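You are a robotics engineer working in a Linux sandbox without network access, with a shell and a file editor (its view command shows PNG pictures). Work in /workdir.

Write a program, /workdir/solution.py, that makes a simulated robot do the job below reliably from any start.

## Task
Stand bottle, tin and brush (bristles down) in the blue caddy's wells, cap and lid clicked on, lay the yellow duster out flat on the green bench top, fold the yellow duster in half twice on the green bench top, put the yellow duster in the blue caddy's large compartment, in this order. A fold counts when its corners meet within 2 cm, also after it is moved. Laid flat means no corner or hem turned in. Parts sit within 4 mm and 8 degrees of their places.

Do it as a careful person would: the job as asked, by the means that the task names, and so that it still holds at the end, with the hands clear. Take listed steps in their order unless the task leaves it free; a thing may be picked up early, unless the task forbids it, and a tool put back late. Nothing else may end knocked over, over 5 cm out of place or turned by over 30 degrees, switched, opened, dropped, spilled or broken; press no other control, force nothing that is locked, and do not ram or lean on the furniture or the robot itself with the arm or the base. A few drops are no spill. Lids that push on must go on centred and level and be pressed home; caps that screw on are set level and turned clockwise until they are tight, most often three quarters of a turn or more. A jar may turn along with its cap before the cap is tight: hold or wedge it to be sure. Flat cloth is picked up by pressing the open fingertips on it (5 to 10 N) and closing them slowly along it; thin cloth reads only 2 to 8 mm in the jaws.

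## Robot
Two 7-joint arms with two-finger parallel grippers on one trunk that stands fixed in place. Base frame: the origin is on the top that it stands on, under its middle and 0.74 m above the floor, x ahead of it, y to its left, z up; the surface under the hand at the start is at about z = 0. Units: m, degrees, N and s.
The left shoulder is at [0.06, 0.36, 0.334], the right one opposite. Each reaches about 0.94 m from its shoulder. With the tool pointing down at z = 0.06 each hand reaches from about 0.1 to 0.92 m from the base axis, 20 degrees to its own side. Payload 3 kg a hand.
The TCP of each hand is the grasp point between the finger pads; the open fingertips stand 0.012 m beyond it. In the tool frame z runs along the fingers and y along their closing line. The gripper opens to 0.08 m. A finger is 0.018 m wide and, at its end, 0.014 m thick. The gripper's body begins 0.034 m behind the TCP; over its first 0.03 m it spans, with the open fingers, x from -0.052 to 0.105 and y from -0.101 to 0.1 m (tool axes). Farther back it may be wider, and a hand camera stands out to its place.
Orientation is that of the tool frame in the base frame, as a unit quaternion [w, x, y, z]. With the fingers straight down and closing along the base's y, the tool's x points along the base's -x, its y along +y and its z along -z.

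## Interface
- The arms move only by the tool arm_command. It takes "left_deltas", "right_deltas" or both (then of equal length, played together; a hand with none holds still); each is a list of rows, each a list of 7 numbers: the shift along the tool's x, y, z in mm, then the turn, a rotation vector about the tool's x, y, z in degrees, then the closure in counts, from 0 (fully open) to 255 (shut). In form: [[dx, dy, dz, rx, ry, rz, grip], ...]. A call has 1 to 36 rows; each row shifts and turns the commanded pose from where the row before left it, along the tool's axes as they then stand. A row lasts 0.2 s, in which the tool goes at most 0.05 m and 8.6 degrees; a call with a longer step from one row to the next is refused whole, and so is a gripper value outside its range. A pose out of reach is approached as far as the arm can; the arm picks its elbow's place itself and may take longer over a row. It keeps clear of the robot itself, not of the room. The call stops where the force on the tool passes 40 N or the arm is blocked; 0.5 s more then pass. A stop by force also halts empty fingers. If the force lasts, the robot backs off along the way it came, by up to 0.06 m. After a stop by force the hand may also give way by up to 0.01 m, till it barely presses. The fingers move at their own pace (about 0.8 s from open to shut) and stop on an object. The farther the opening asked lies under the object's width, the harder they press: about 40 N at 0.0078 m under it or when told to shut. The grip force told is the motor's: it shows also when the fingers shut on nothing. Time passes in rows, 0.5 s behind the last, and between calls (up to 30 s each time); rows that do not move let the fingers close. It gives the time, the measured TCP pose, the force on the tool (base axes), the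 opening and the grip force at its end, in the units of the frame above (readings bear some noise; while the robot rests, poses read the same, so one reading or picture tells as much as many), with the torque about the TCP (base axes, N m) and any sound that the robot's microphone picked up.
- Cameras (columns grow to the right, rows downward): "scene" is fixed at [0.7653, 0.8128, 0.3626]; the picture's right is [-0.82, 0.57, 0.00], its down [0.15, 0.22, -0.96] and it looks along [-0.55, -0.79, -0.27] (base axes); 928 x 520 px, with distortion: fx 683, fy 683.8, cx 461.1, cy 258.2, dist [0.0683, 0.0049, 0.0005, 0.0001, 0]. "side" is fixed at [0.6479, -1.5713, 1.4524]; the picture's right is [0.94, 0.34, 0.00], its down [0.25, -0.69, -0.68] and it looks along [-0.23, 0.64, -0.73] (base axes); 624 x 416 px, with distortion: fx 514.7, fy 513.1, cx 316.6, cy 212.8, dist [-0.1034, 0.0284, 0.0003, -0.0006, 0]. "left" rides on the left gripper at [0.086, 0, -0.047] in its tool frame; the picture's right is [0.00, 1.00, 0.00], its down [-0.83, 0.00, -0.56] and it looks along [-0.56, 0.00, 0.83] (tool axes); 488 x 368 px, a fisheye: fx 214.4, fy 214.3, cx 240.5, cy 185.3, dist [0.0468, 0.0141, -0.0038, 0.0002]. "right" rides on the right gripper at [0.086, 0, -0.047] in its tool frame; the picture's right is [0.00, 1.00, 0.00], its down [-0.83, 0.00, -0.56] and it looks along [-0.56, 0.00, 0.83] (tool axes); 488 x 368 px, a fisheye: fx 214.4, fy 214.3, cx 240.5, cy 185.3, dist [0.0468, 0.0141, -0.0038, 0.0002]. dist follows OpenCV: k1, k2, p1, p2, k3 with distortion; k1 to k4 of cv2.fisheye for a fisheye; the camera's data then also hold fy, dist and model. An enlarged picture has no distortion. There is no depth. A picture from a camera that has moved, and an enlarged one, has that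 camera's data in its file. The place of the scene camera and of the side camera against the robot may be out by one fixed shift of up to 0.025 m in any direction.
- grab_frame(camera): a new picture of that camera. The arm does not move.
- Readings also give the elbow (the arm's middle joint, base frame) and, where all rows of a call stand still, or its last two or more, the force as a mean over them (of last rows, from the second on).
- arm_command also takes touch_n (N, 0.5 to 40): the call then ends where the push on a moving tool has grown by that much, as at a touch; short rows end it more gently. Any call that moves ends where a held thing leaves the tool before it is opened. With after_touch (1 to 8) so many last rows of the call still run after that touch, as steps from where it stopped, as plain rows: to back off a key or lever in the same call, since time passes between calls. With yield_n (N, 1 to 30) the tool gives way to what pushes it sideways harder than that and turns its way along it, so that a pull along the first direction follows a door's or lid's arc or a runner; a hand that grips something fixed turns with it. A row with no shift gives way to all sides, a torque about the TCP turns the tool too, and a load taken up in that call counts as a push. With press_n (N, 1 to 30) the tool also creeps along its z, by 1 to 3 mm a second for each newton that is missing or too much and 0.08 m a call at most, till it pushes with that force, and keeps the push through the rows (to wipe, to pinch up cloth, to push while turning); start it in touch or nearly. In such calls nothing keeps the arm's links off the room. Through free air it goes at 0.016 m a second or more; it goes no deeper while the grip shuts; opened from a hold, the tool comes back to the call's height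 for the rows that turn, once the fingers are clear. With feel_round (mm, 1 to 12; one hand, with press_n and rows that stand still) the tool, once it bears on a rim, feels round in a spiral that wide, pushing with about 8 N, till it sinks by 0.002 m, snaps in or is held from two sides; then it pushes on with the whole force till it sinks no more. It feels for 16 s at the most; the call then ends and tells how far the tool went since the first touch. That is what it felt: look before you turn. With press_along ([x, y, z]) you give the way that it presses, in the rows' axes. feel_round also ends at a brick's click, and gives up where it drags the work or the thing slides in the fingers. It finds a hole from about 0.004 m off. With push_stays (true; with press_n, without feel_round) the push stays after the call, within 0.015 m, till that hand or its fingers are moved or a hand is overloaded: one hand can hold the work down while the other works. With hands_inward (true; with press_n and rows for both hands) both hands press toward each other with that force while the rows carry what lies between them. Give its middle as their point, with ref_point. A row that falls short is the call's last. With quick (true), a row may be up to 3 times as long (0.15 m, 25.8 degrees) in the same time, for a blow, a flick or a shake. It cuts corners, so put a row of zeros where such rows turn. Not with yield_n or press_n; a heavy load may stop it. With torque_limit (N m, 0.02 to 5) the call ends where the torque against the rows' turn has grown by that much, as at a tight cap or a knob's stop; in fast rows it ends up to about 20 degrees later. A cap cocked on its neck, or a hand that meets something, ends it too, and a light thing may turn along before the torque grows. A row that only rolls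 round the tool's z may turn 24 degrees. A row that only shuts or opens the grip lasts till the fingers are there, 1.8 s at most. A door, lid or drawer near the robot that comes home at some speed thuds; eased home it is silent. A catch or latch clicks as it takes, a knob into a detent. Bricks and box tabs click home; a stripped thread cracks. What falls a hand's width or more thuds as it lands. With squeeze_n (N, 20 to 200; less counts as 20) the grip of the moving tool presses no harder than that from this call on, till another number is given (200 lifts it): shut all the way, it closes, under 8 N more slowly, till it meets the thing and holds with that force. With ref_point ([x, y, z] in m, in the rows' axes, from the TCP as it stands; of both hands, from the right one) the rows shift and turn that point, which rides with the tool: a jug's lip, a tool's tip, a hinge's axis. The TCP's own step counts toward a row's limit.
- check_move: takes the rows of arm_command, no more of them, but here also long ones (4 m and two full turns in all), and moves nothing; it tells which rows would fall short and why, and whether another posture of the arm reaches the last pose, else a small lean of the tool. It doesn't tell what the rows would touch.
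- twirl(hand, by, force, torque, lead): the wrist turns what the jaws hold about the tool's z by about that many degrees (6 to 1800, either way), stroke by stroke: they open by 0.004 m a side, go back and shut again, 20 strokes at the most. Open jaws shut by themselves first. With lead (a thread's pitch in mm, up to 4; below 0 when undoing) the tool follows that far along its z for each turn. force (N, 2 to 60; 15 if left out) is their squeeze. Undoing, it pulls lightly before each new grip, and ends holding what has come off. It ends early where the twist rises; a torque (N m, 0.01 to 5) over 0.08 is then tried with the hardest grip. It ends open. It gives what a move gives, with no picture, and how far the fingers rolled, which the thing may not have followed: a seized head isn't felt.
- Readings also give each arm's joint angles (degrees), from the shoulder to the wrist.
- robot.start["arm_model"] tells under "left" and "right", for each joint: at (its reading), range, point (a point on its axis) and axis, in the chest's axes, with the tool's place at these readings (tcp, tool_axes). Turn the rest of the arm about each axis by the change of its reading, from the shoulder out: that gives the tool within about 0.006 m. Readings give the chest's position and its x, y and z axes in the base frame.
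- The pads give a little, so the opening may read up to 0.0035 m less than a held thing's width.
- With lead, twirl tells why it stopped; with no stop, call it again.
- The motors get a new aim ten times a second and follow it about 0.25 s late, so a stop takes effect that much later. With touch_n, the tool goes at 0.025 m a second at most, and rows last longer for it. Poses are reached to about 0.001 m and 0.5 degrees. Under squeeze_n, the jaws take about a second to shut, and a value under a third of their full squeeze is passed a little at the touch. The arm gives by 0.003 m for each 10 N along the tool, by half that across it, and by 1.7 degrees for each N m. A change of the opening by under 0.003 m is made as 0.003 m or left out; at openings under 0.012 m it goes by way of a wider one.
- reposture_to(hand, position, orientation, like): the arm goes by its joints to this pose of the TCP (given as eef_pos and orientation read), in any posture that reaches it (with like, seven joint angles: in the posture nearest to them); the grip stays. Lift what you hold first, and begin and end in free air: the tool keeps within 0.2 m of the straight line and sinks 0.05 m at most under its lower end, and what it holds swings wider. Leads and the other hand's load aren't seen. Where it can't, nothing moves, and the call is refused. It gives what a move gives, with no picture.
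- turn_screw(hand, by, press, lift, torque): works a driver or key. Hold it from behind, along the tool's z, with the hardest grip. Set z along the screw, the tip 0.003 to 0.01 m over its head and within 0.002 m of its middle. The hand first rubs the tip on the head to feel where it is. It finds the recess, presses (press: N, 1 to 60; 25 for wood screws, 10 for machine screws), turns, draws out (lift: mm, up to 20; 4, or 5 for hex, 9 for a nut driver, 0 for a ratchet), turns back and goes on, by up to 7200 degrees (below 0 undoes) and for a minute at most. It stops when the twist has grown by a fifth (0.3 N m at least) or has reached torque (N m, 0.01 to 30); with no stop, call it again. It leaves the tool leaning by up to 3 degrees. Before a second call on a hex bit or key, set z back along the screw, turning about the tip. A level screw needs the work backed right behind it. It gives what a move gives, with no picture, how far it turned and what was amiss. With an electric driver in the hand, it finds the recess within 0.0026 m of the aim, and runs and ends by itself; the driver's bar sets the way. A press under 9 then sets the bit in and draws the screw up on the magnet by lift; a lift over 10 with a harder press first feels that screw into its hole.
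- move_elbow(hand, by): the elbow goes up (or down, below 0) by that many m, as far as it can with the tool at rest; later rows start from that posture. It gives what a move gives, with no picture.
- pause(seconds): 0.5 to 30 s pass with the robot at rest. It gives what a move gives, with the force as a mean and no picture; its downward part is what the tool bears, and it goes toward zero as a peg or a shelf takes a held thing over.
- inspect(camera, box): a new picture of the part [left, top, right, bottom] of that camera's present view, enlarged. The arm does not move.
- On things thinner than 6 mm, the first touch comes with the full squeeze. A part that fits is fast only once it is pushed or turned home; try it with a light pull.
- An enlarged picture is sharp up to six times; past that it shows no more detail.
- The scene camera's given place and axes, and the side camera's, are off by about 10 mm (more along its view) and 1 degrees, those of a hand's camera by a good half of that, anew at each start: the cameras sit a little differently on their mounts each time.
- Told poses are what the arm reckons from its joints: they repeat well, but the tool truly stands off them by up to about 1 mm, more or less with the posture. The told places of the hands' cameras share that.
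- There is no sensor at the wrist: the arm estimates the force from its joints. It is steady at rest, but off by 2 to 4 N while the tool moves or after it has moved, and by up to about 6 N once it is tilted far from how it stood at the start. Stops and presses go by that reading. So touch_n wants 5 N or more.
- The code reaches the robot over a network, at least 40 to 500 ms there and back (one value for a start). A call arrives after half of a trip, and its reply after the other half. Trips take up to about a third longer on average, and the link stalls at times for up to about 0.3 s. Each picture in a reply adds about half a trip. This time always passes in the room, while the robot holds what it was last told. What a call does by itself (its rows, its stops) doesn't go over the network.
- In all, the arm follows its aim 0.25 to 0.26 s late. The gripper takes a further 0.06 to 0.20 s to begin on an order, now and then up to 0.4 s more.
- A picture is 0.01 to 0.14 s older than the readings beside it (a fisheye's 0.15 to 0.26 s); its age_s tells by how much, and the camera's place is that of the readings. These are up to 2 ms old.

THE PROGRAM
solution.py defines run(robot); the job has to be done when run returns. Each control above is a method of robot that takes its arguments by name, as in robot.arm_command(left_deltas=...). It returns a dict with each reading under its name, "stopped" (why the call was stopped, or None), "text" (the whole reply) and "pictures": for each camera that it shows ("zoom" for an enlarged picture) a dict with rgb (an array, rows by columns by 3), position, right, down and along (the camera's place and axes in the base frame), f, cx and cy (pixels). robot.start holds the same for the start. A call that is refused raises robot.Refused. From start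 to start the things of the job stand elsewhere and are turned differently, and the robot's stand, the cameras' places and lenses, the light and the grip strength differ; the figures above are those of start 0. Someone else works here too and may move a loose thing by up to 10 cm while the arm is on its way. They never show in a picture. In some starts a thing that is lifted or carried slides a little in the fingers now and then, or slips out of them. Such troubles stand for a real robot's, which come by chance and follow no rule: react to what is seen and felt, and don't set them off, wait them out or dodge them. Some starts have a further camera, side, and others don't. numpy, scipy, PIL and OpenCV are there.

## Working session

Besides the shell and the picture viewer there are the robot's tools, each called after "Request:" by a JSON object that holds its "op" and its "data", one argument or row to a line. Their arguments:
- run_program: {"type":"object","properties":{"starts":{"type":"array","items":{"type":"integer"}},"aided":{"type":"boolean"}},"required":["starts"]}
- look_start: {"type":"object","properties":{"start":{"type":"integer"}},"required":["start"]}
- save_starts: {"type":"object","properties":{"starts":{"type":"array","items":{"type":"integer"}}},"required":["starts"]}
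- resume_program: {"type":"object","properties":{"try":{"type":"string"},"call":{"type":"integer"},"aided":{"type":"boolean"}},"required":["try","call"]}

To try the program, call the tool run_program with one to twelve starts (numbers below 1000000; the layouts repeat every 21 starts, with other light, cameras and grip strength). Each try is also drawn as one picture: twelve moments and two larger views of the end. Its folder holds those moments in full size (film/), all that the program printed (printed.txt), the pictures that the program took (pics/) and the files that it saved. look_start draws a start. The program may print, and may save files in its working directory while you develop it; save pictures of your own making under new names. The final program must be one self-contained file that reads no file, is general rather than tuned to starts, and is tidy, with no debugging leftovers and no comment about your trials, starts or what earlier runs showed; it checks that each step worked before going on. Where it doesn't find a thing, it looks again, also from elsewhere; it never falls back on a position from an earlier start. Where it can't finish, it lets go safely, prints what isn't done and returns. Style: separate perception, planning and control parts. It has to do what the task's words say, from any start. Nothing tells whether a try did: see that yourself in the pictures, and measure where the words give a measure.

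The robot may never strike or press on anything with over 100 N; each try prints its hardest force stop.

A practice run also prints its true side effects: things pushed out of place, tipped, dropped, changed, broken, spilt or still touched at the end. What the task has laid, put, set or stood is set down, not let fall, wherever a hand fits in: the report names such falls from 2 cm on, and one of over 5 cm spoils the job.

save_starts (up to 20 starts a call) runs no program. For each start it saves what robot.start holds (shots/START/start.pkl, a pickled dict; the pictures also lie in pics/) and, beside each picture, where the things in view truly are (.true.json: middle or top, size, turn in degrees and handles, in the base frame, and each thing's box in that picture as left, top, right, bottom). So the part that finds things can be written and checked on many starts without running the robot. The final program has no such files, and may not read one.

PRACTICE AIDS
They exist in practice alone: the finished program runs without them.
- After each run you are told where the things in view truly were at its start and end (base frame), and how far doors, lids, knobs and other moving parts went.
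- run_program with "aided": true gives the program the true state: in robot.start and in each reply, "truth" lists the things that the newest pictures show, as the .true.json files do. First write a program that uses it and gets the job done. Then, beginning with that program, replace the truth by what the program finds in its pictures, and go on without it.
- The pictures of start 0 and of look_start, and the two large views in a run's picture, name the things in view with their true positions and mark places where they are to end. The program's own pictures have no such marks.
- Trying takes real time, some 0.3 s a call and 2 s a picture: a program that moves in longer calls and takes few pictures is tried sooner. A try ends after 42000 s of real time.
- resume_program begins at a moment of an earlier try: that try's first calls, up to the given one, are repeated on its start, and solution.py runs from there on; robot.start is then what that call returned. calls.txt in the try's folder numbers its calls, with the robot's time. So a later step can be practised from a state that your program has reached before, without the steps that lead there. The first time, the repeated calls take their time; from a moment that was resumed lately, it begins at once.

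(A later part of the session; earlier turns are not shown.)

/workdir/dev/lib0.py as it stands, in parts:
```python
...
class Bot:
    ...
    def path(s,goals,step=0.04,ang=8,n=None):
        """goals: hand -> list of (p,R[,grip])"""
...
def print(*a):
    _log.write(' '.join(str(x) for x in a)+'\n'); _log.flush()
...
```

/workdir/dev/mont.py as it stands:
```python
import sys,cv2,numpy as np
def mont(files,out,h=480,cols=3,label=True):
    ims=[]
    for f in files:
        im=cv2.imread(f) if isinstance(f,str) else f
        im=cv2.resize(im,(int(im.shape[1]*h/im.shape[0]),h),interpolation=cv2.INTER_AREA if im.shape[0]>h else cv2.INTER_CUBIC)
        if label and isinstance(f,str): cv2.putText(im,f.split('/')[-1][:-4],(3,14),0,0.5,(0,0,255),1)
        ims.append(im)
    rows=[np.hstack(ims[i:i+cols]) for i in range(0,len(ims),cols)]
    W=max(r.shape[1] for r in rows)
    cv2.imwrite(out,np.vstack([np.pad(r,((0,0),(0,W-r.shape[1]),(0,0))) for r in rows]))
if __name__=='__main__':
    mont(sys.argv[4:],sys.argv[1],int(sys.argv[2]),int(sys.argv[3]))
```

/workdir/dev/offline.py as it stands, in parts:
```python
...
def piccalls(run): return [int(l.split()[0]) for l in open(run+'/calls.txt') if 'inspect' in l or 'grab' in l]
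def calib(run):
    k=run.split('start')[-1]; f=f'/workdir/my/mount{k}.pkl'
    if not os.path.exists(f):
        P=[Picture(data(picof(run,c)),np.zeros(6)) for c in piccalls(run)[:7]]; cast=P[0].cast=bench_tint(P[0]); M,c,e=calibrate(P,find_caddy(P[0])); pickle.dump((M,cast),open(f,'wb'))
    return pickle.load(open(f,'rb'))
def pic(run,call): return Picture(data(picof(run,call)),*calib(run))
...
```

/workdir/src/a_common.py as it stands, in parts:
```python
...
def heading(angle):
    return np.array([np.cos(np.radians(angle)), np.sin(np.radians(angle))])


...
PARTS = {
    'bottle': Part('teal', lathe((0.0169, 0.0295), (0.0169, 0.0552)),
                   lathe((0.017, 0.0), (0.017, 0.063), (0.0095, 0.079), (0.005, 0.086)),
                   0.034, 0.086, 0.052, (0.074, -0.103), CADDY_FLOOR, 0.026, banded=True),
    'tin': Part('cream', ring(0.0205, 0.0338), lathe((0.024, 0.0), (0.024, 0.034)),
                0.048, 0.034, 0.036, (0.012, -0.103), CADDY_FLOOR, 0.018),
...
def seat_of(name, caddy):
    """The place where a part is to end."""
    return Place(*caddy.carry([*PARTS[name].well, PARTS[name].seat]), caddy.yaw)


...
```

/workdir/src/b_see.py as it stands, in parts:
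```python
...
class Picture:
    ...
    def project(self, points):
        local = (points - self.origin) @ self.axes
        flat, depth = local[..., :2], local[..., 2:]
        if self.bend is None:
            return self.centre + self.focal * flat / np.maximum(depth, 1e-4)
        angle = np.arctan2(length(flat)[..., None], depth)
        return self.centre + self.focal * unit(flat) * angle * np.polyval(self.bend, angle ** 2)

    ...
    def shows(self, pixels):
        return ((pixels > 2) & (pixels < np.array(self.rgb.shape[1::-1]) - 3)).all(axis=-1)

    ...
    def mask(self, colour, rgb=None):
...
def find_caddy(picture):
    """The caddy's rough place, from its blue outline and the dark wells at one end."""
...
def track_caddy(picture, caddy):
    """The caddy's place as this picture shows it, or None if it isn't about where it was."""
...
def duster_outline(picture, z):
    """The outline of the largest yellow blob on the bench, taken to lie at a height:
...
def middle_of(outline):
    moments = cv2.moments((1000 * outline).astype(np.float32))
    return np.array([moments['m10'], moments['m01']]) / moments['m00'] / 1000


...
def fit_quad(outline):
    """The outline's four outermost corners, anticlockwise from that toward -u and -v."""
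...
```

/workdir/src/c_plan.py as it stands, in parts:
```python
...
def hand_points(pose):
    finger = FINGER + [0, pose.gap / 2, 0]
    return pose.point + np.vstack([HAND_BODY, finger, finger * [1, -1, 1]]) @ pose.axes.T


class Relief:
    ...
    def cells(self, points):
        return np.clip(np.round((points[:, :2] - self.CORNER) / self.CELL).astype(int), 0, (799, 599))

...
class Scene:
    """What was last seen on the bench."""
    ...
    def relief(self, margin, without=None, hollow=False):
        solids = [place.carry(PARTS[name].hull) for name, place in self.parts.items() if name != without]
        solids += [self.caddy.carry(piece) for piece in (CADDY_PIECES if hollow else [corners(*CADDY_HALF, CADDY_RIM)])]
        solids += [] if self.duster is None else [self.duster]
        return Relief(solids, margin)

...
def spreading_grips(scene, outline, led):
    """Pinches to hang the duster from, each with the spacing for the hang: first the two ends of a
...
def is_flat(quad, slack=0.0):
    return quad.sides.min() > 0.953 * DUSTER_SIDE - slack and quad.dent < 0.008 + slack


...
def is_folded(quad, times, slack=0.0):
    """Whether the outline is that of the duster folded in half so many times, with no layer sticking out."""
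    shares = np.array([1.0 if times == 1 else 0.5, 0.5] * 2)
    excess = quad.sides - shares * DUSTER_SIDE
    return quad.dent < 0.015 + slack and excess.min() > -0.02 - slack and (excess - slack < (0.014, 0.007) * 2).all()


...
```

View /workdir/my/m1.png

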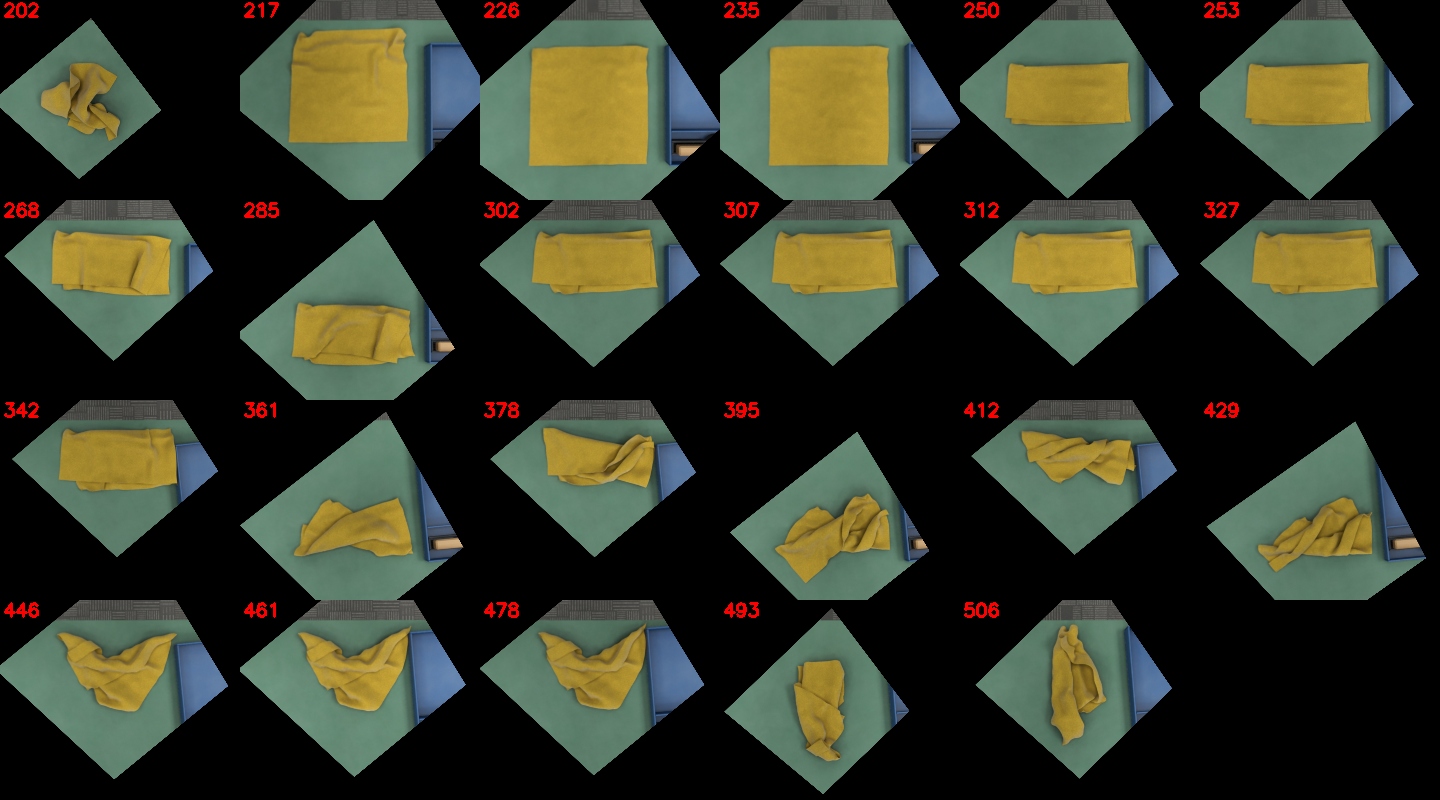

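```bash
cd /workdir; ls runs/112_start86 runs/112_start86/film | head -40; cat runs/112_start86/printed.txt; grep -v "arm_command$\|grab_frame$\|inspect$\|reposture_to$\|check_move$" runs/112_start86/calls.txt | head -30; cat dev/offline.py; cat dev/x31.py dev/f0.py dev/f1.py; ls dev | tr '\n' ' '
```

```text
runs/112_start86:
calls.txt
film
film.png
pics
printed.txt
solution.py

runs/112_start86/film:
00_0s.png
01_36s.png
02_60s.png
03_100s.png
04_143s.png
05_207s.png
06_271s.png
07_380s.png
08_530s.png
09_697s.png
10_775s.png
11_886s.png
Stopped, since the duster could not be laid flat. Not done: lay out, fold and stow the duster.
import sys,json,pickle; sys.path.insert(0,'/workdir/dev')
from mont import mont
for f in ('a_common','b_see'): exec(open(f'/workdir/src/{f}.py').read())
np.set_printoptions(precision=4,suppress=True,linewidth=200)
def data(path):
    d=json.load(open(path[:-4]+'.json')); d['rgb']=cv2.imread(path)[:,:,::-1].copy(); return d
def draw(p,P,scale=2,col=(0,0,255),im=None):
    if im is None: im=cv2.resize(p.rgb[:,:,::-1].astype(np.uint8),None,fx=scale,fy=scale,interpolation=cv2.INTER_CUBIC)
    for x,y in p.project(P):
        if abs(x)<3000 and abs(y)<3000: cv2.circle(im,(int((x+.5)*scale*16-8),int((y+.5)*scale*16-8)),16,col,-1,cv2.LINE_AA,4)
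    return im
import glob,os
def picof(run,call):
    calls=[int(l.split()[0]) for l in open(run+'/calls.txt') if 'inspect' in l or 'grab' in l]
    files=[f for f in sorted(glob.glob(run+'/pics/*.png'),key=lambda f:int(os.path.basename(f).split('_')[0])) if '/000_' not in f]
    return files[calls.index(call)]
def piccalls(run): return [int(l.split()[0]) for l in open(run+'/calls.txt') if 'inspect' in l or 'grab' in l]
def calib(run):
    k=run.split('start')[-1]; f=f'/workdir/my/mount{k}.pkl'
    if not os.path.exists(f):
        P=[Picture(data(picof(run,c)),np.zeros(6)) for c in piccalls(run)[:7]]; cast=P[0].cast=bench_tint(P[0]); M,c,e=calibrate(P,find_caddy(P[0])); pickle.dump((M,cast),open(f,'wb'))
    return pickle.load(open(f,'rb'))
def pic(run,call): return Picture(data(picof(run,call)),*calib(run))
def outlines(q,colours,scale=2):
    im=cv2.resize(q.rgb[:,:,::-1].astype(np.uint8),None,fx=scale,fy=scale)
    for c in colours:
        for o in blobs(q.mask(c),20): cv2.polylines(im,[(o*scale+scale/2-.5).astype(np.int32)],True,(255,0,255),1)
    return im
def show(ims,h=500,cols=3,out='my/m1.png'):
    for i,im in enumerate(ims): cv2.imwrite(f'/workdir/my/o{i}.png',im)
    os.system(f'python3 /workdir/dev/mont.py {out} {h} {cols} '+' '.join(f'/workdir/my/o{i}.png' for i in range(len(ims))))
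_run=run
def run(robot):
    "whole job, traced; the cloth is done even where a part is stuck"
    r=Spy(robot); G=globals()
    trace(G,'see_parts','track_caddy','calibrate'); trace(Packer,'pack','approach','pick','seat','carry','put_by','is_seated','press_home',enter=True)
    cloth_hooks(r,False,False); pinch_pics(r)
    gr=Station.get_ready
    def gr2(st):
        gr(st); pickle.dump((st.eye.mount,st.eye.cast,tuple(st.scene.caddy),{k:v for k,v in robot.start.items() if k!='truth'}),open('/workdir/my/station%d.pkl'%r.k,'wb'))
    Station.get_ready=gr2
    if RIGID_ONLY: Folder.put_away=lambda s:None
    try: _run(r)
    except Exception: log(traceback.format_exc()); print('crash')
RIGID_ONLY=False
RIGID_ONLY=True
a1.py a10.py a11.py a12.py a13.py a14.py a15.py a16.py a17.py a18.py a19.py a2.py a20.py a21.py a22.py a23.py a3.py a4.py a5.py a6.py a7.py a8.py a9.py as.sh b1.py b2.py b3.py build.sh c1.py c2.py cam0.py cl.sh clothhook.py clothhook_old.py cs.sh e100.py e101.py e104.py e105.py e106.py e96.py e97.py ed.py ends.py f0.py f1.py f2.py fit0.py fs.sh hook.py k1.py k2.py k3.py k4.py k5.py lg.sh lib0.py lib1.py looks.py looks2.py mkstation.py mont.py offline.py oview.py p.py p0.py p1.py part.sh r1.py r2.py rs.sh see.sh show.sh t1.py t2.py v.sh vs.sh x26.py x27.py x29.py x30.py x31.py x32.py x33.py x34.py x35.py x36.py x37.py x38.py x39.py x40.py x41.py x42.py x43.py x44.py x45.py x46.py x49.py x50.py x51.py x52.py x53.py x54.py x55.py x56.py x58.py x59.py x60.py x62.py x63.py x64.py x65.py x66.py x67.py x69.py x71.py x72.py x73.py x74.py x75.py x76.py 
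```

```bash
cd /workdir; cat > my/t11.py <<'EOF'
# clearance of the planned spreading pinches from the caddy and its parts, replayed from pictures
import sys; sys.path.insert(0,'/workdir/dev')
from offline import *
exec(open('/workdir/src/c_plan.py').read())
from multiprocessing import Pool
def f(run):
    M,cast=calib(run); P=pic(run,piccalls(run)[0]); cad=track_caddy(P,find_caddy(P))
    sc=Scene({'left':np.array([-.212,.297,.334]),'right':np.array([.297,-.212,.334])}); sc.caddy=cad
    calls=[int(l.split()[0]) for l in open(run+'/calls.txt') if 'inspect' in l]; out=[]; led=np.zeros(2)
    for c in calls[3:]:
        q=pic(run,c)
        if q.mask('yellow').mean()<.08: continue
        o=duster_outline(q,.002)
        if o is None or not q.shows(q.project(np.insert(o,2,.002,axis=1))).all(): continue
        Q=fit_quad(o); w=pic(run,c-1); t=track_caddy(w,sc.caddy)
        if t is None:
            r=find_caddy(w); t=track_caddy(w,r) if r else None
        if t: sc.caddy=t
        sc.parts={n:seat_of(n,sc.caddy) for n in PARTS}
        s='%d %s cad %s'%(c,(1000*Q.sides).round().astype(int).tolist(),np.round(t[:4],3).tolist() if t else None)
        if not is_flat(Q) and not is_folded(Q,1) and not is_folded(Q,2,.01):
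            g,sp=next(spreading_grips(sc,o,led)); R=sc.relief(.003)
            for h,p in g.items():
                H=hand_points(p); col,row=R.cells(H).T; ht=R.heights[row,col]; m=ht>0
                s+=' | %s %s room %s'%(h[0],np.round(p[:5],2).tolist(),round(1000*(H[m,2]-ht[m]).min()) if m.any() else None)
        led=heading(90 if middle_of(o)[1]>0 else -90); out.append(s)
    return run,out
with Pool(6) as P:
    for run,out in P.map(f,['/workdir/runs/'+r for r in sys.argv[1:]]): print(run); print('\n'.join(out))
EOF
python my/t11.py 112_start86 112_start87 112_start88 111_start73 111_start84 112_start94
```

```text
/workdir/runs/112_start86
202 [190, 160, 113, 132] cad None | r [0.33, 0.16, 0.02, 107.36, 10.0] room None | l [0.32, 0.3, 0.02, -120.73, -5.0] room None
217 [293, 277, 257, 267] cad None | r [0.43, 0.16, 0.02, 180.44, -15.0] room -12 | l [0.21, 0.16, 0.02, 0.44, 5.0] room None
226 [292, 285, 285, 288] cad None
235 [294, 288, 293, 288] cad None
250 [311, 144, 293, 132] cad None | r [0.43, 0.33, 0.02, 180.22, 0.0] room 29 | l [0.22, 0.33, 0.02, 0.22, 5.0] room None
253 [311, 143, 292, 131] cad None | r [0.43, 0.33, 0.02, 180.43, 0.0] room 29 | l [0.22, 0.33, 0.02, 0.43, 5.0] room None
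268 [293, 135, 284, 129] cad None
285 [304, 111, 277, 133] cad [0.62, 0.239, 0.0, 0.328] | r [0.44, 0.12, 0.02, 180.09, -15.0] room -12 | l [0.22, 0.12, 0.02, 0.09, 5.0] room None
302 [311, 143, 275, 122] cad None | r [0.19, 0.31, 0.02, 83.32, 5.0] room None | l [0.21, 0.4, 0.02, -115.42, -10.0] room None
307 [312, 143, 275, 122] cad None | r [0.19, 0.31, 0.02, 83.01, 5.0] room None | l [0.21, 0.4, 0.02, -113.99, -10.0] room None
312 [312, 142, 274, 125] cad None | r [0.19, 0.31, 0.02, 83.16, 5.0] room None | l [0.21, 0.4, 0.02, -115.94, -10.0] room None
327 [311, 144, 274, 123] cad None | r [0.19, 0.31, 0.02, 83.61, 5.0] room None | l [0.21, 0.4, 0.02, -115.07, -10.0] room None
342 [292, 137, 260, 123] cad None | r [0.45, 0.3, 0.02, 177.89, 0.0] room 29 | l [0.24, 0.31, 0.02, -2.11, 5.0] room None
361 [294, 141, 187, 146] cad [0.606, 0.252, 0.0, 5.613] | r [0.46, 0.12, 0.02, 194.4, -10.0] room -3 | l [0.2, 0.12, 0.02, 24.18, 5.0] room None
378 [246, 125, 268, 115] cad None | r [0.45, 0.3, 0.02, 163.03, 0.0] room 29 | l [0.22, 0.41, 0.02, 1.06, 5.0] room None
395 [226, 147, 268, 114] cad [0.606, 0.252, 0.0, 5.676] | r [0.26, 0.06, 0.02, 130.93, -15.0] room None | l [0.21, 0.13, 0.02, -41.5, 5.0] room None
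412 [235, 111, 269, 77] cad None | r [0.43, 0.39, 0.02, 175.19, 0.0] room 29 | l [0.24, 0.4, 0.02, -4.81, 5.0] room None
429 [244, 102, 292, 76] cad [0.606, 0.252, 0.0, 5.665] | r [0.46, 0.13, 0.02, 180.82, -15.0] room -12 | l [0.21, 0.13, 0.02, -36.69, 5.0] room None
446 [97, 210, 294, 199] cad None | r [0.48, 0.4, 0.02, 211.18, 0.0] room -19 | l [0.21, 0.41, 0.02, -15.06, 5.0] room None
461 [97, 218, 278, 201] cad None | r [0.46, 0.42, 0.02, 222.61, 0.0] room -19 | l [0.21, 0.41, 0.02, -25.35, 5.0] room None
478 [99, 217, 266, 200] cad None | r [0.45, 0.43, 0.02, 238.12, 0.0] room 13 | l [0.21, 0.4, 0.02, -30.44, 5.0] room None
493 [88, 241, 102, 205] cad [0.579, 0.288, 0.0, 4.642] | r [0.33, 0.12, 0.02, 106.08, 15.0] room None
506 [52, 274, 35, 292] cad [0.58, 0.288, 0.0, 4.66] | r [0.31, 0.15, 0.02, 66.66, 10.0] room None | l [0.33, 0.42, 0.02, -93.1, 0.0] room None
/workdir/runs/112_start87
273 [189, 161, 113, 131] cad None | r [0.33, 0.16, 0.02, 107.19, 10.0] room None | l [0.32, 0.3, 0.02, -120.69, -5.0] room None
291 [292, 280, 286, 276] cad None | r [0.44, 0.16, 0.02, 185.13, -10.0] room 12 | l [0.23, 0.14, 0.02, 5.13, 5.0] room None
300 [290, 288, 291, 289] cad None
309 [292, 289, 293, 291] cad [0.611, 0.238, 0.0, -0.715]
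324 [296, 147, 300, 147] cad [0.611, 0.237, 0.0, -0.682]
342 [152, 149, 146, 147] cad None
355 [146, 149, 147, 148] cad [0.612, 0.236, 0.0, -0.77]
/workdir/runs/112_start88
152 [190, 160, 112, 131] cad None | r [0.33, 0.16, 0.02, 107.5, 10.0] room None | l [0.32, 0.3, 0.02, -121.1, -10.0] room None
167 [293, 261, 275, 279] cad None | r [0.45, 0.16, 0.02, 185.51, -10.0] room 12 | l [0.24, 0.14, 0.02, 5.51, 5.0] room None
176 [291, 289, 289, 288] cad None
185 [293, 289, 292, 292] cad [0.62, 0.238, 0.0, 0.174]
200 [296, 147, 302, 147] cad [0.62, 0.237, 0.0, 0.095]
218 [152, 147, 147, 150] cad None
231 [146, 150, 147, 150] cad [0.621, 0.236, 0.0, 0.246]
/workdir/runs/111_start73
227 [190, 160, 112, 132] cad None | r [0.33, 0.16, 0.02, 108.02, 10.0] room None | l [0.32, 0.3, 0.02, -120.89, -5.0] room None
245 [291, 285, 272, 272] cad None | r [0.41, 0.15, 0.02, 176.64, -15.0] room -12 | l [0.2, 0.16, 0.02, -3.36, 5.0] room None
254 [290, 290, 286, 289] cad None
269 [295, 144, 301, 146] cad None
287 [149, 150, 147, 148] cad None
300 [147, 150, 148, 148] cad [0.63, 0.242, 0.0, 0.019]
/workdir/runs/111_start84
207 [190, 160, 112, 132] cad None | r [0.33, 0.16, 0.02, 106.8, 10.0] room None | l [0.33, 0.3, 0.02, -121.35, -5.0] room None
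222 [293, 263, 277, 277] cad None | r [0.45, 0.16, 0.02, 183.82, -10.0] room 4 | l [0.23, 0.15, 0.02, 3.82, 5.0] room None
231 [290, 288, 290, 288] cad None
240 [292, 290, 293, 291] cad [0.621, 0.241, 0.0, -0.098]
255 [297, 148, 300, 147] cad [0.621, 0.242, 0.0, 0.074]
275 [150, 146, 147, 147] cad None
288 [148, 150, 147, 147] cad [0.621, 0.241, 0.0, 0.138]
/workdir/runs/112_start94
138 [190, 160, 111, 133] cad None | r [0.33, 0.16, 0.02, 106.7, 10.0] room None | l [0.32, 0.3, 0.02, -121.03, -10.0] room None
153 [291, 270, 254, 268] cad None | r [0.43, 0.17, 0.02, 181.49, -10.0] room 12 | l [0.22, 0.16, 0.02, 1.49, 5.0] room None
168 [294, 278, 289, 282] cad None | r [0.45, 0.38, 0.02, 180.07, 0.0] room 29 | l [0.24, 0.37, 0.02, 0.07, 5.0] room None
177 [293, 288, 290, 285] cad [0.618, 0.24, 0.0, 0.023]
186 [296, 291, 294, 285] cad None
201 [299, 145, 302, 146] cad None
219 [149, 152, 146, 141] cad None
232 [145, 151, 145, 147] cad [0.619, 0.241, 0.0, 0.15]
```

```bash
cd /workdir; sed -n 200,226p src/b_see.py; sed -n 110,316p src/e_job.py; cat dev/x71.py dev/cs.sh dev/ed.py
```

```text
        values = solve(residuals, values, 0.3 * reach)
    return values[:6], apply(values), np.median(np.abs(residuals(values)))


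def track_caddy(picture, caddy):
    """The caddy's place as this picture shows it, or None if it isn't about where it was."""
    best, most = None, 50
    for reaches in ((0.003, 0.002, 0.001), (0.015, 0.007, 0.003, 0.002, 0.001)):
        values = np.array(caddy[:4])
        for reach in reaches:
            match = match_caddy(picture, Place(*values), reach)
            values = solve(lambda fit: np.r_[match(Place(*fit)), 10 * fit[2], 0.0005 * (fit[3] - caddy.yaw)],
                           values, 0.15 * reach)
        place = Place(values[0], values[1], 0.0, values[3])
        misses = np.abs(match(place))
        hits = (misses < max(0.0003, 0.5 * picture.pixel(place.point))).sum()
        if hits > max(most, 0.55 * len(misses)) and length(place.point - caddy.point) < 0.025:
            best, most = place, hits
    return best


# ---- the parts

Sighting = namedtuple('Sighting', 'place misfit')
DIRECTIONS = heading(np.arange(0, 360, 5))


                if any(PARTS[name].colour == colour for name in wanted):
                    seen.update(self.see(wanted, spot))
        return seen

    def study(self, name, part, picture):
        """Looks from four sides at each patch of a part's colour that the other parts don't account for."""
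        known = [item for item in self.scene.parts.items() if item[0] != name]
        for _, spot in islice(patches(picture, part.colour, known), 3):
            toward = (picture.origin - spot)[:2]
            middle = np.clip(spot[:2] + toward * 0.06 / max(length(toward), 0.2), *self.OUTLOOK)
            yaw = self.scene.easy_yaw(np.append(middle, 0))
            views = [self.eye.zoom(spot, 0.08) for angle in (0, 90, 180, 270)
                     if self.travel(self.eye.over(*middle + 0.08 * heading(angle), 0.25, yaw))]
            fits = (fit_askew(views, name, guise, spot, known) for guise in GUISES[name])
            place = agreed_place(views, name, self.scene.caddy) or next(filter(None, fits), None)
            if place:
                self.scene.parts[name] = place
                return True
        return False

    def sight_end(self, name):
        """Looks at an end of a cap or a lid that leans or lies, to tell whether it is the open one."""
        place = self.scene.parts[name]
        middle = middle_of_part(name, place)
        for way in sorted((place.up, -place.up), key=lambda way: way @ (unit(middle - self.scene.shoulder) - 3 * UP)):
            if self.travel(self.eye.over(*(middle + 0.12 * way)[:2], 0.22, self.scene.easy_yaw(middle))):
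                self.scene.parts[name] = right_way_round(self.eye.zoom(middle, 0.04), name, place)
                return

    def search(self, name, others):
        """Looks for a part, first from where the hand is and then all over the bench."""
        for part in GUISES[name]:
            for picture in chain([self.eye.look()], self.lookouts()):
                self.update_caddy(picture)
                if name in self.survey([name, *others], picture) or self.study(name, part, picture):
                    return
        raise Stuck(f'the {name} was not found')

    def clear_hands(self):
        """Sets down whatever the hands hold and lifts them clear."""
        for hand in HANDS:
            if self.arms.aim[hand].gap < 0.01 and self.arms.bear([hand]):
                self.arms.move({hand: self.arms.pose(hand).but(z=0.012)}, SLOW, touch_n=8)
            pose = self.arms.pose(hand).but(gap=min(0.08, self.arms.gap(hand) + PLAY))
            if pose.z < 0.15:
                self.arms.move({hand: [pose, pose.but(z=0.16)]})


class Packer:
    """Stands the parts in the caddy and clicks the cap and the lid on."""

    def __init__(self, station):
        self.station, self.arms, self.eye, self.scene = station, station.arms, station.eye, station.scene
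        self.go = station.go
        self.loose = list(PARTS)

    def pack(self, name):
        misses = 0
        for _ in range(12):
            if name not in self.scene.parts:
                self.station.search(name, self.loose)
            grasp = self.approach(name, misses)
            misses = 0 if grasp and self.pick(name, grasp) else misses + 1
            if misses:
                continue
            if not self.scene.parts[name].upright:
                self.put_by(name, grasp)
            elif self.seat(name, grasp) and self.is_seated(name):
                return self.loose.remove(name)
        raise Stuck(f'the {name} could not be put in its place')

    def hover(self, name, grasp):
        top = self.scene.parts[name].carry(PARTS[name].hull)[:, 2].max()
        return grasp.but(z=top + 0.045)

    def approach(self, name, misses):
        """Brings the hand over a part and sights it from there.  Returns the grasp, or None.
        A part that is askew is tried another way after each miss."""
        for attempt in range(3):
            self.station.stage(self.scene.parts[name].point, anew=attempt == 1)
            self.station.survey([other for other in self.loose if other != name or self.scene.parts[name].upright],
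                                self.eye.look())
            if PARTS[name].host and abs(self.scene.parts[name].up[2]) < 0.9:
                self.station.sight_end(name)
            first = 0 if self.scene.parts[name].upright else 3 * (misses % 3)
            grasp = next((grasp for grasp in islice(grasps(name, self.scene), first, first + 8 * (attempt + 1))
                          if self.arms.can_move({'right': [grasp.but(z=0.15), self.hover(name, grasp), grasp]})), None)
            if grasp is None:
                continue
            hover = self.hover(name, grasp)
            self.go([hover.but(z=max(hover.z + 0.02, 0.12)), hover], rest=1)
            if not self.scene.parts[name].upright:
                return grasp
            if self.station.watch(name, grasp.point - 0.01 * UP):
                place = self.scene.parts[name]
                aim = grasp_of(name, place, grasp.yaw, grasp.pitch)
                if place.upright and length(aim.point - grasp.point) < 0.02 and abs(aim.yaw - grasp.yaw) < 25:
                    return aim
                continue
            self.station.rise()
            if not self.station.study(name, PARTS[name], self.eye.look()):
                break
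        del self.scene.parts[name]
        self.station.rise()
        return None

    def holds(self, grasp):
        return -0.005 < self.arms.gap('right') - (grasp.gap - PLAY) < 0.003

    def pick(self, name, grasp):
        """Lowers the jaws round a part, by feel where it leans on something, and lifts it a little."""
        above = grasp.shifted(*-0.025 * grasp.but(pitch=0).axes[:, 2])
        upright = self.scene.parts[name].upright
        self.go([above.but(z=self.station.here.z), grasp if upright else above], STEADY)
        if not upright and not self.go(grasp, SLOW, touch_n=8):
            self.go(self.station.here.shifted(dz=0.002))
        arrived = length(self.station.here.point - grasp.point) < (0.003 if upright else 0.013)
        shut = self.station.here.but(gap=0.0)
        return arrived and self.go([shut, shut.shifted(dz=0.012)], STEADY) and self.holds(grasp) or self.give_up(name)

    def give_up(self, name):
        """Leaves a part to be looked for and taken afresh."""
        self.station.clear_hands()
        self.scene.parts.pop(name, None)
        return False

    def carry(self, name, grasp, target, height):
        """Carries the held part until its foot is at a height over a target: low over the bench if the arm
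        can follow, or else high up and into another posture.  Returns the pose that sets it there."""
        hold, options = hold_of(grasp, self.scene.parts[name]), settings(name, self.scene, grasp, target)
        for lift, setting in product((0.0, 0.05), dict.fromkeys(options)):
            above = setting.shifted(dz=height - target.z)
            route = carry_route(name, self.scene, hold, grasp.gap - PLAY, self.station.here, above)
            route = [pose.shifted(dz=lift) for pose in route[:-1]] + route[-1:]
            if self.arms.can_move({'right': route + [setting]}):
                return setting if self.go(route, STEADY, rest=1) and self.holds(grasp) else None
        for setting in dict.fromkeys(reversed(options)):
            above = setting.shifted(dz=height - target.z)
            self.go(self.station.here.but(z=0.21), STEADY)
            if (self.holds(grasp) and self.station.here.z > 0.14 and self.arms.swing_out('right', above.but(z=0.21))
                    and self.arms.can_move({'right': [above, setting]})):
                return setting if self.go(above, STEADY, rest=1) and self.holds(grasp) else None
        return None

    def seat(self, name, grasp):
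        """Carries the held part to its seat, feels it in and lets go."""
        part, before = PARTS[name], seat_of(name, self.scene.caddy)
        setting = self.carry(name, grasp, before, part.mouth + 0.024)
        if setting is None:
            return self.put_by(name, grasp)
        self.station.update_caddy(self.eye.look())
        seat = seat_of(name, self.scene.caddy)
        aim = setting.shifted(*seat.point - before.point).but(yaw=setting.yaw + seat.yaw - before.yaw)
        above = aim.but(z=self.station.here.z)
        self.arms.sounds = ''
        self.go([above, aim.shifted(dz=part.mouth - part.seat + 0.012)], STEADY)
        touched = not self.go(aim.shifted(dz=-0.006), SLOW, touch_n=8)
        if not self.holds(grasp):
            return self.give_up(name)
        if touched and not self.clicked() and self.station.here.z > aim.z + (0.003 if part.host else 0.008):
            self.arms.press('right', 20 if part.host else 9, 5, feel_round=4)
        if touched and part.host and not self.clicked():
            self.arms.press('right', 20, 6)
        if not self.clicked() and (self.station.here.z > aim.z + (0.005 if part.host else 0.012) or part.host and not touched):
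            self.go(above, rest=1)
            return self.put_by(name, grasp)
        self.scene.parts[name] = seat
        opened = self.station.here.but(gap=grasp.gap - 0.004)
        self.go([opened, opened.but(z=0.16)], rest=1)
        return not part.host or self.press_home(name, seat, aim)

    def clicked(self):
        return 'snap' in self.arms.sounds

    def press_home(self, name, seat, setting):
        """Presses with the shut fingertips on a cap or a lid that has not clicked yet.  Returns whether it has."""
        thumb = thumb_on(name, seat, setting)
        if not self.clicked():
            self.go([thumb.but(z=0.16), thumb.shifted(dz=0.006)], STEADY)
            self.arms.press('right', 30, 9)
            if not self.clicked():
                self.go(self.station.here.shifted(dz=-0.016), SLOW, rest=2)
            self.go(thumb.but(z=0.16), rest=1)
        return self.clicked()

    def put_by(self, name, grasp):
        """Sets the held part on the bare bench, to be taken afresh."""
        for target in resting_places(name, self.scene, grasp, self.station.here.point):
            setting = self.holds(grasp) and self.carry(name, grasp, target, 0.012)
            if setting:
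                self.go(setting.shifted(dz=-0.003), SLOW, touch_n=6)
                self.go(self.station.here.but(gap=grasp.gap - 0.004))
                break
        return self.give_up(name)

    def is_seated(self, name):
        """Looks whether a part stands where it belongs.  A click tells more than the picture does."""
        self.station.update_caddy(self.eye.look())
        seat = seat_of(name, self.scene.caddy)
        del self.scene.parts[name]
        if not (self.station.see([name], seat.point + 0.03 * UP) or self.station.survey([name], self.eye.look())):
            self.station.search(name, ())
        place = self.scene.parts[name]
        return abs(place.up[2]) > 0.99 and length(
            middle_of_part(name, place) - middle_of_part(name, seat)) < (0.02 if PARTS[name].host else 0.004)


def lean_in(f,r,q,off=.034,d=.032,prof=((.30,.05,20),(.235,.075,30),(.135,.08,30),(.06,.065,25),(0,.04,5),(0,.036,-15))):
    A=f.arms; hems,closed=side_toward(q,0); inw=left_of(unit(closed-hems))
    edge,_=crossing(f.outline,closed-off*unit(closed-hems),inw)
    g=share_out(f.scene,edge_pinch(edge,inw,closed-hems,d,.009))
    f.take(g,8,sweep=inw,holds=(.009,.0035)); rel(r,'shut')
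    p=A.pose('right'); cad=f.scene.caddy; w=heading(cad.yaw); end=cad.carry([COMPARTMENT[0]+.060,COMPARTMENT[1]+.032,0])[:2]
    Q=lambda s,z,l: Pose(*(end-s*w),z,p.yaw,5,l,p.gap)
    A.move({'right':[p.shifted(.004).but(z=.03)]+[Q(*x) for x in prof[:2]]},GENTLE); f.eye.zoom(A.pose('right').point,.06); rel(r,'s')
    A.move({'right':[Q(*x) for x in prof[2:4]]},GENTLE); f.eye.zoom(A.pose('right').point,.06); rel(r,'s')
    A.move({'right':[Q(*x) for x in prof[4:]]},GENTLE); rel(r,'s'); f.let_go(['right'])
def run(robot):
    try:
        r,st=station_for(robot); cloth_hooks(r,False,False); f=Folder(st); A=f.arms
        q=f.look(.009,truec(r)[:,:2].mean(axis=0)+(.07,.07))
        lean_in(f,r,q); f.look(.012,np.array([.62,.28])); scene_zoom(r,[.62,.28,.02],.13)
    except Exception: log(traceback.format_exc()); print('crash')
#!/bin/bash
# cloth summary of runs
cd /workdir; for r in "$@"; do for d in runs/${r}*; do echo == $d; grep -E "^   C |REL|QUAD|STOP|REFUSED|STUCK|Traceback|Error|^>> (spread|slide|fold|stow)|^<< (fold|stow|take|lift).*False|reach" $d/log.txt | sed -e 's/\(>> [a-z_]*\).*/\1/; s/QUAD.*sides/QUAD/' | cut -c1-150; tail -3 $d/calls.txt | head -1 | cut -c1-60; done; done
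def sub(f,a,b):
    f='/workdir/src/'+f; s=open(f).read(); assert s.count(a)==1,(f,a[:60],s.count(a)); open(f,'w').write(s.replace(a,b))
def between(f,a,b,new):
    f='/workdir/src/'+f; s=open(f).read(); i=s.index(a); j=s.index(b,i) if b else len(s); open(f,'w').write(s[:i]+new+s[j:])
A,B,C,D,E,F,G='a_common.py','b_see.py','c_plan.py','d_control.py','e_job.py','f_fold.py','g_run.py'
```

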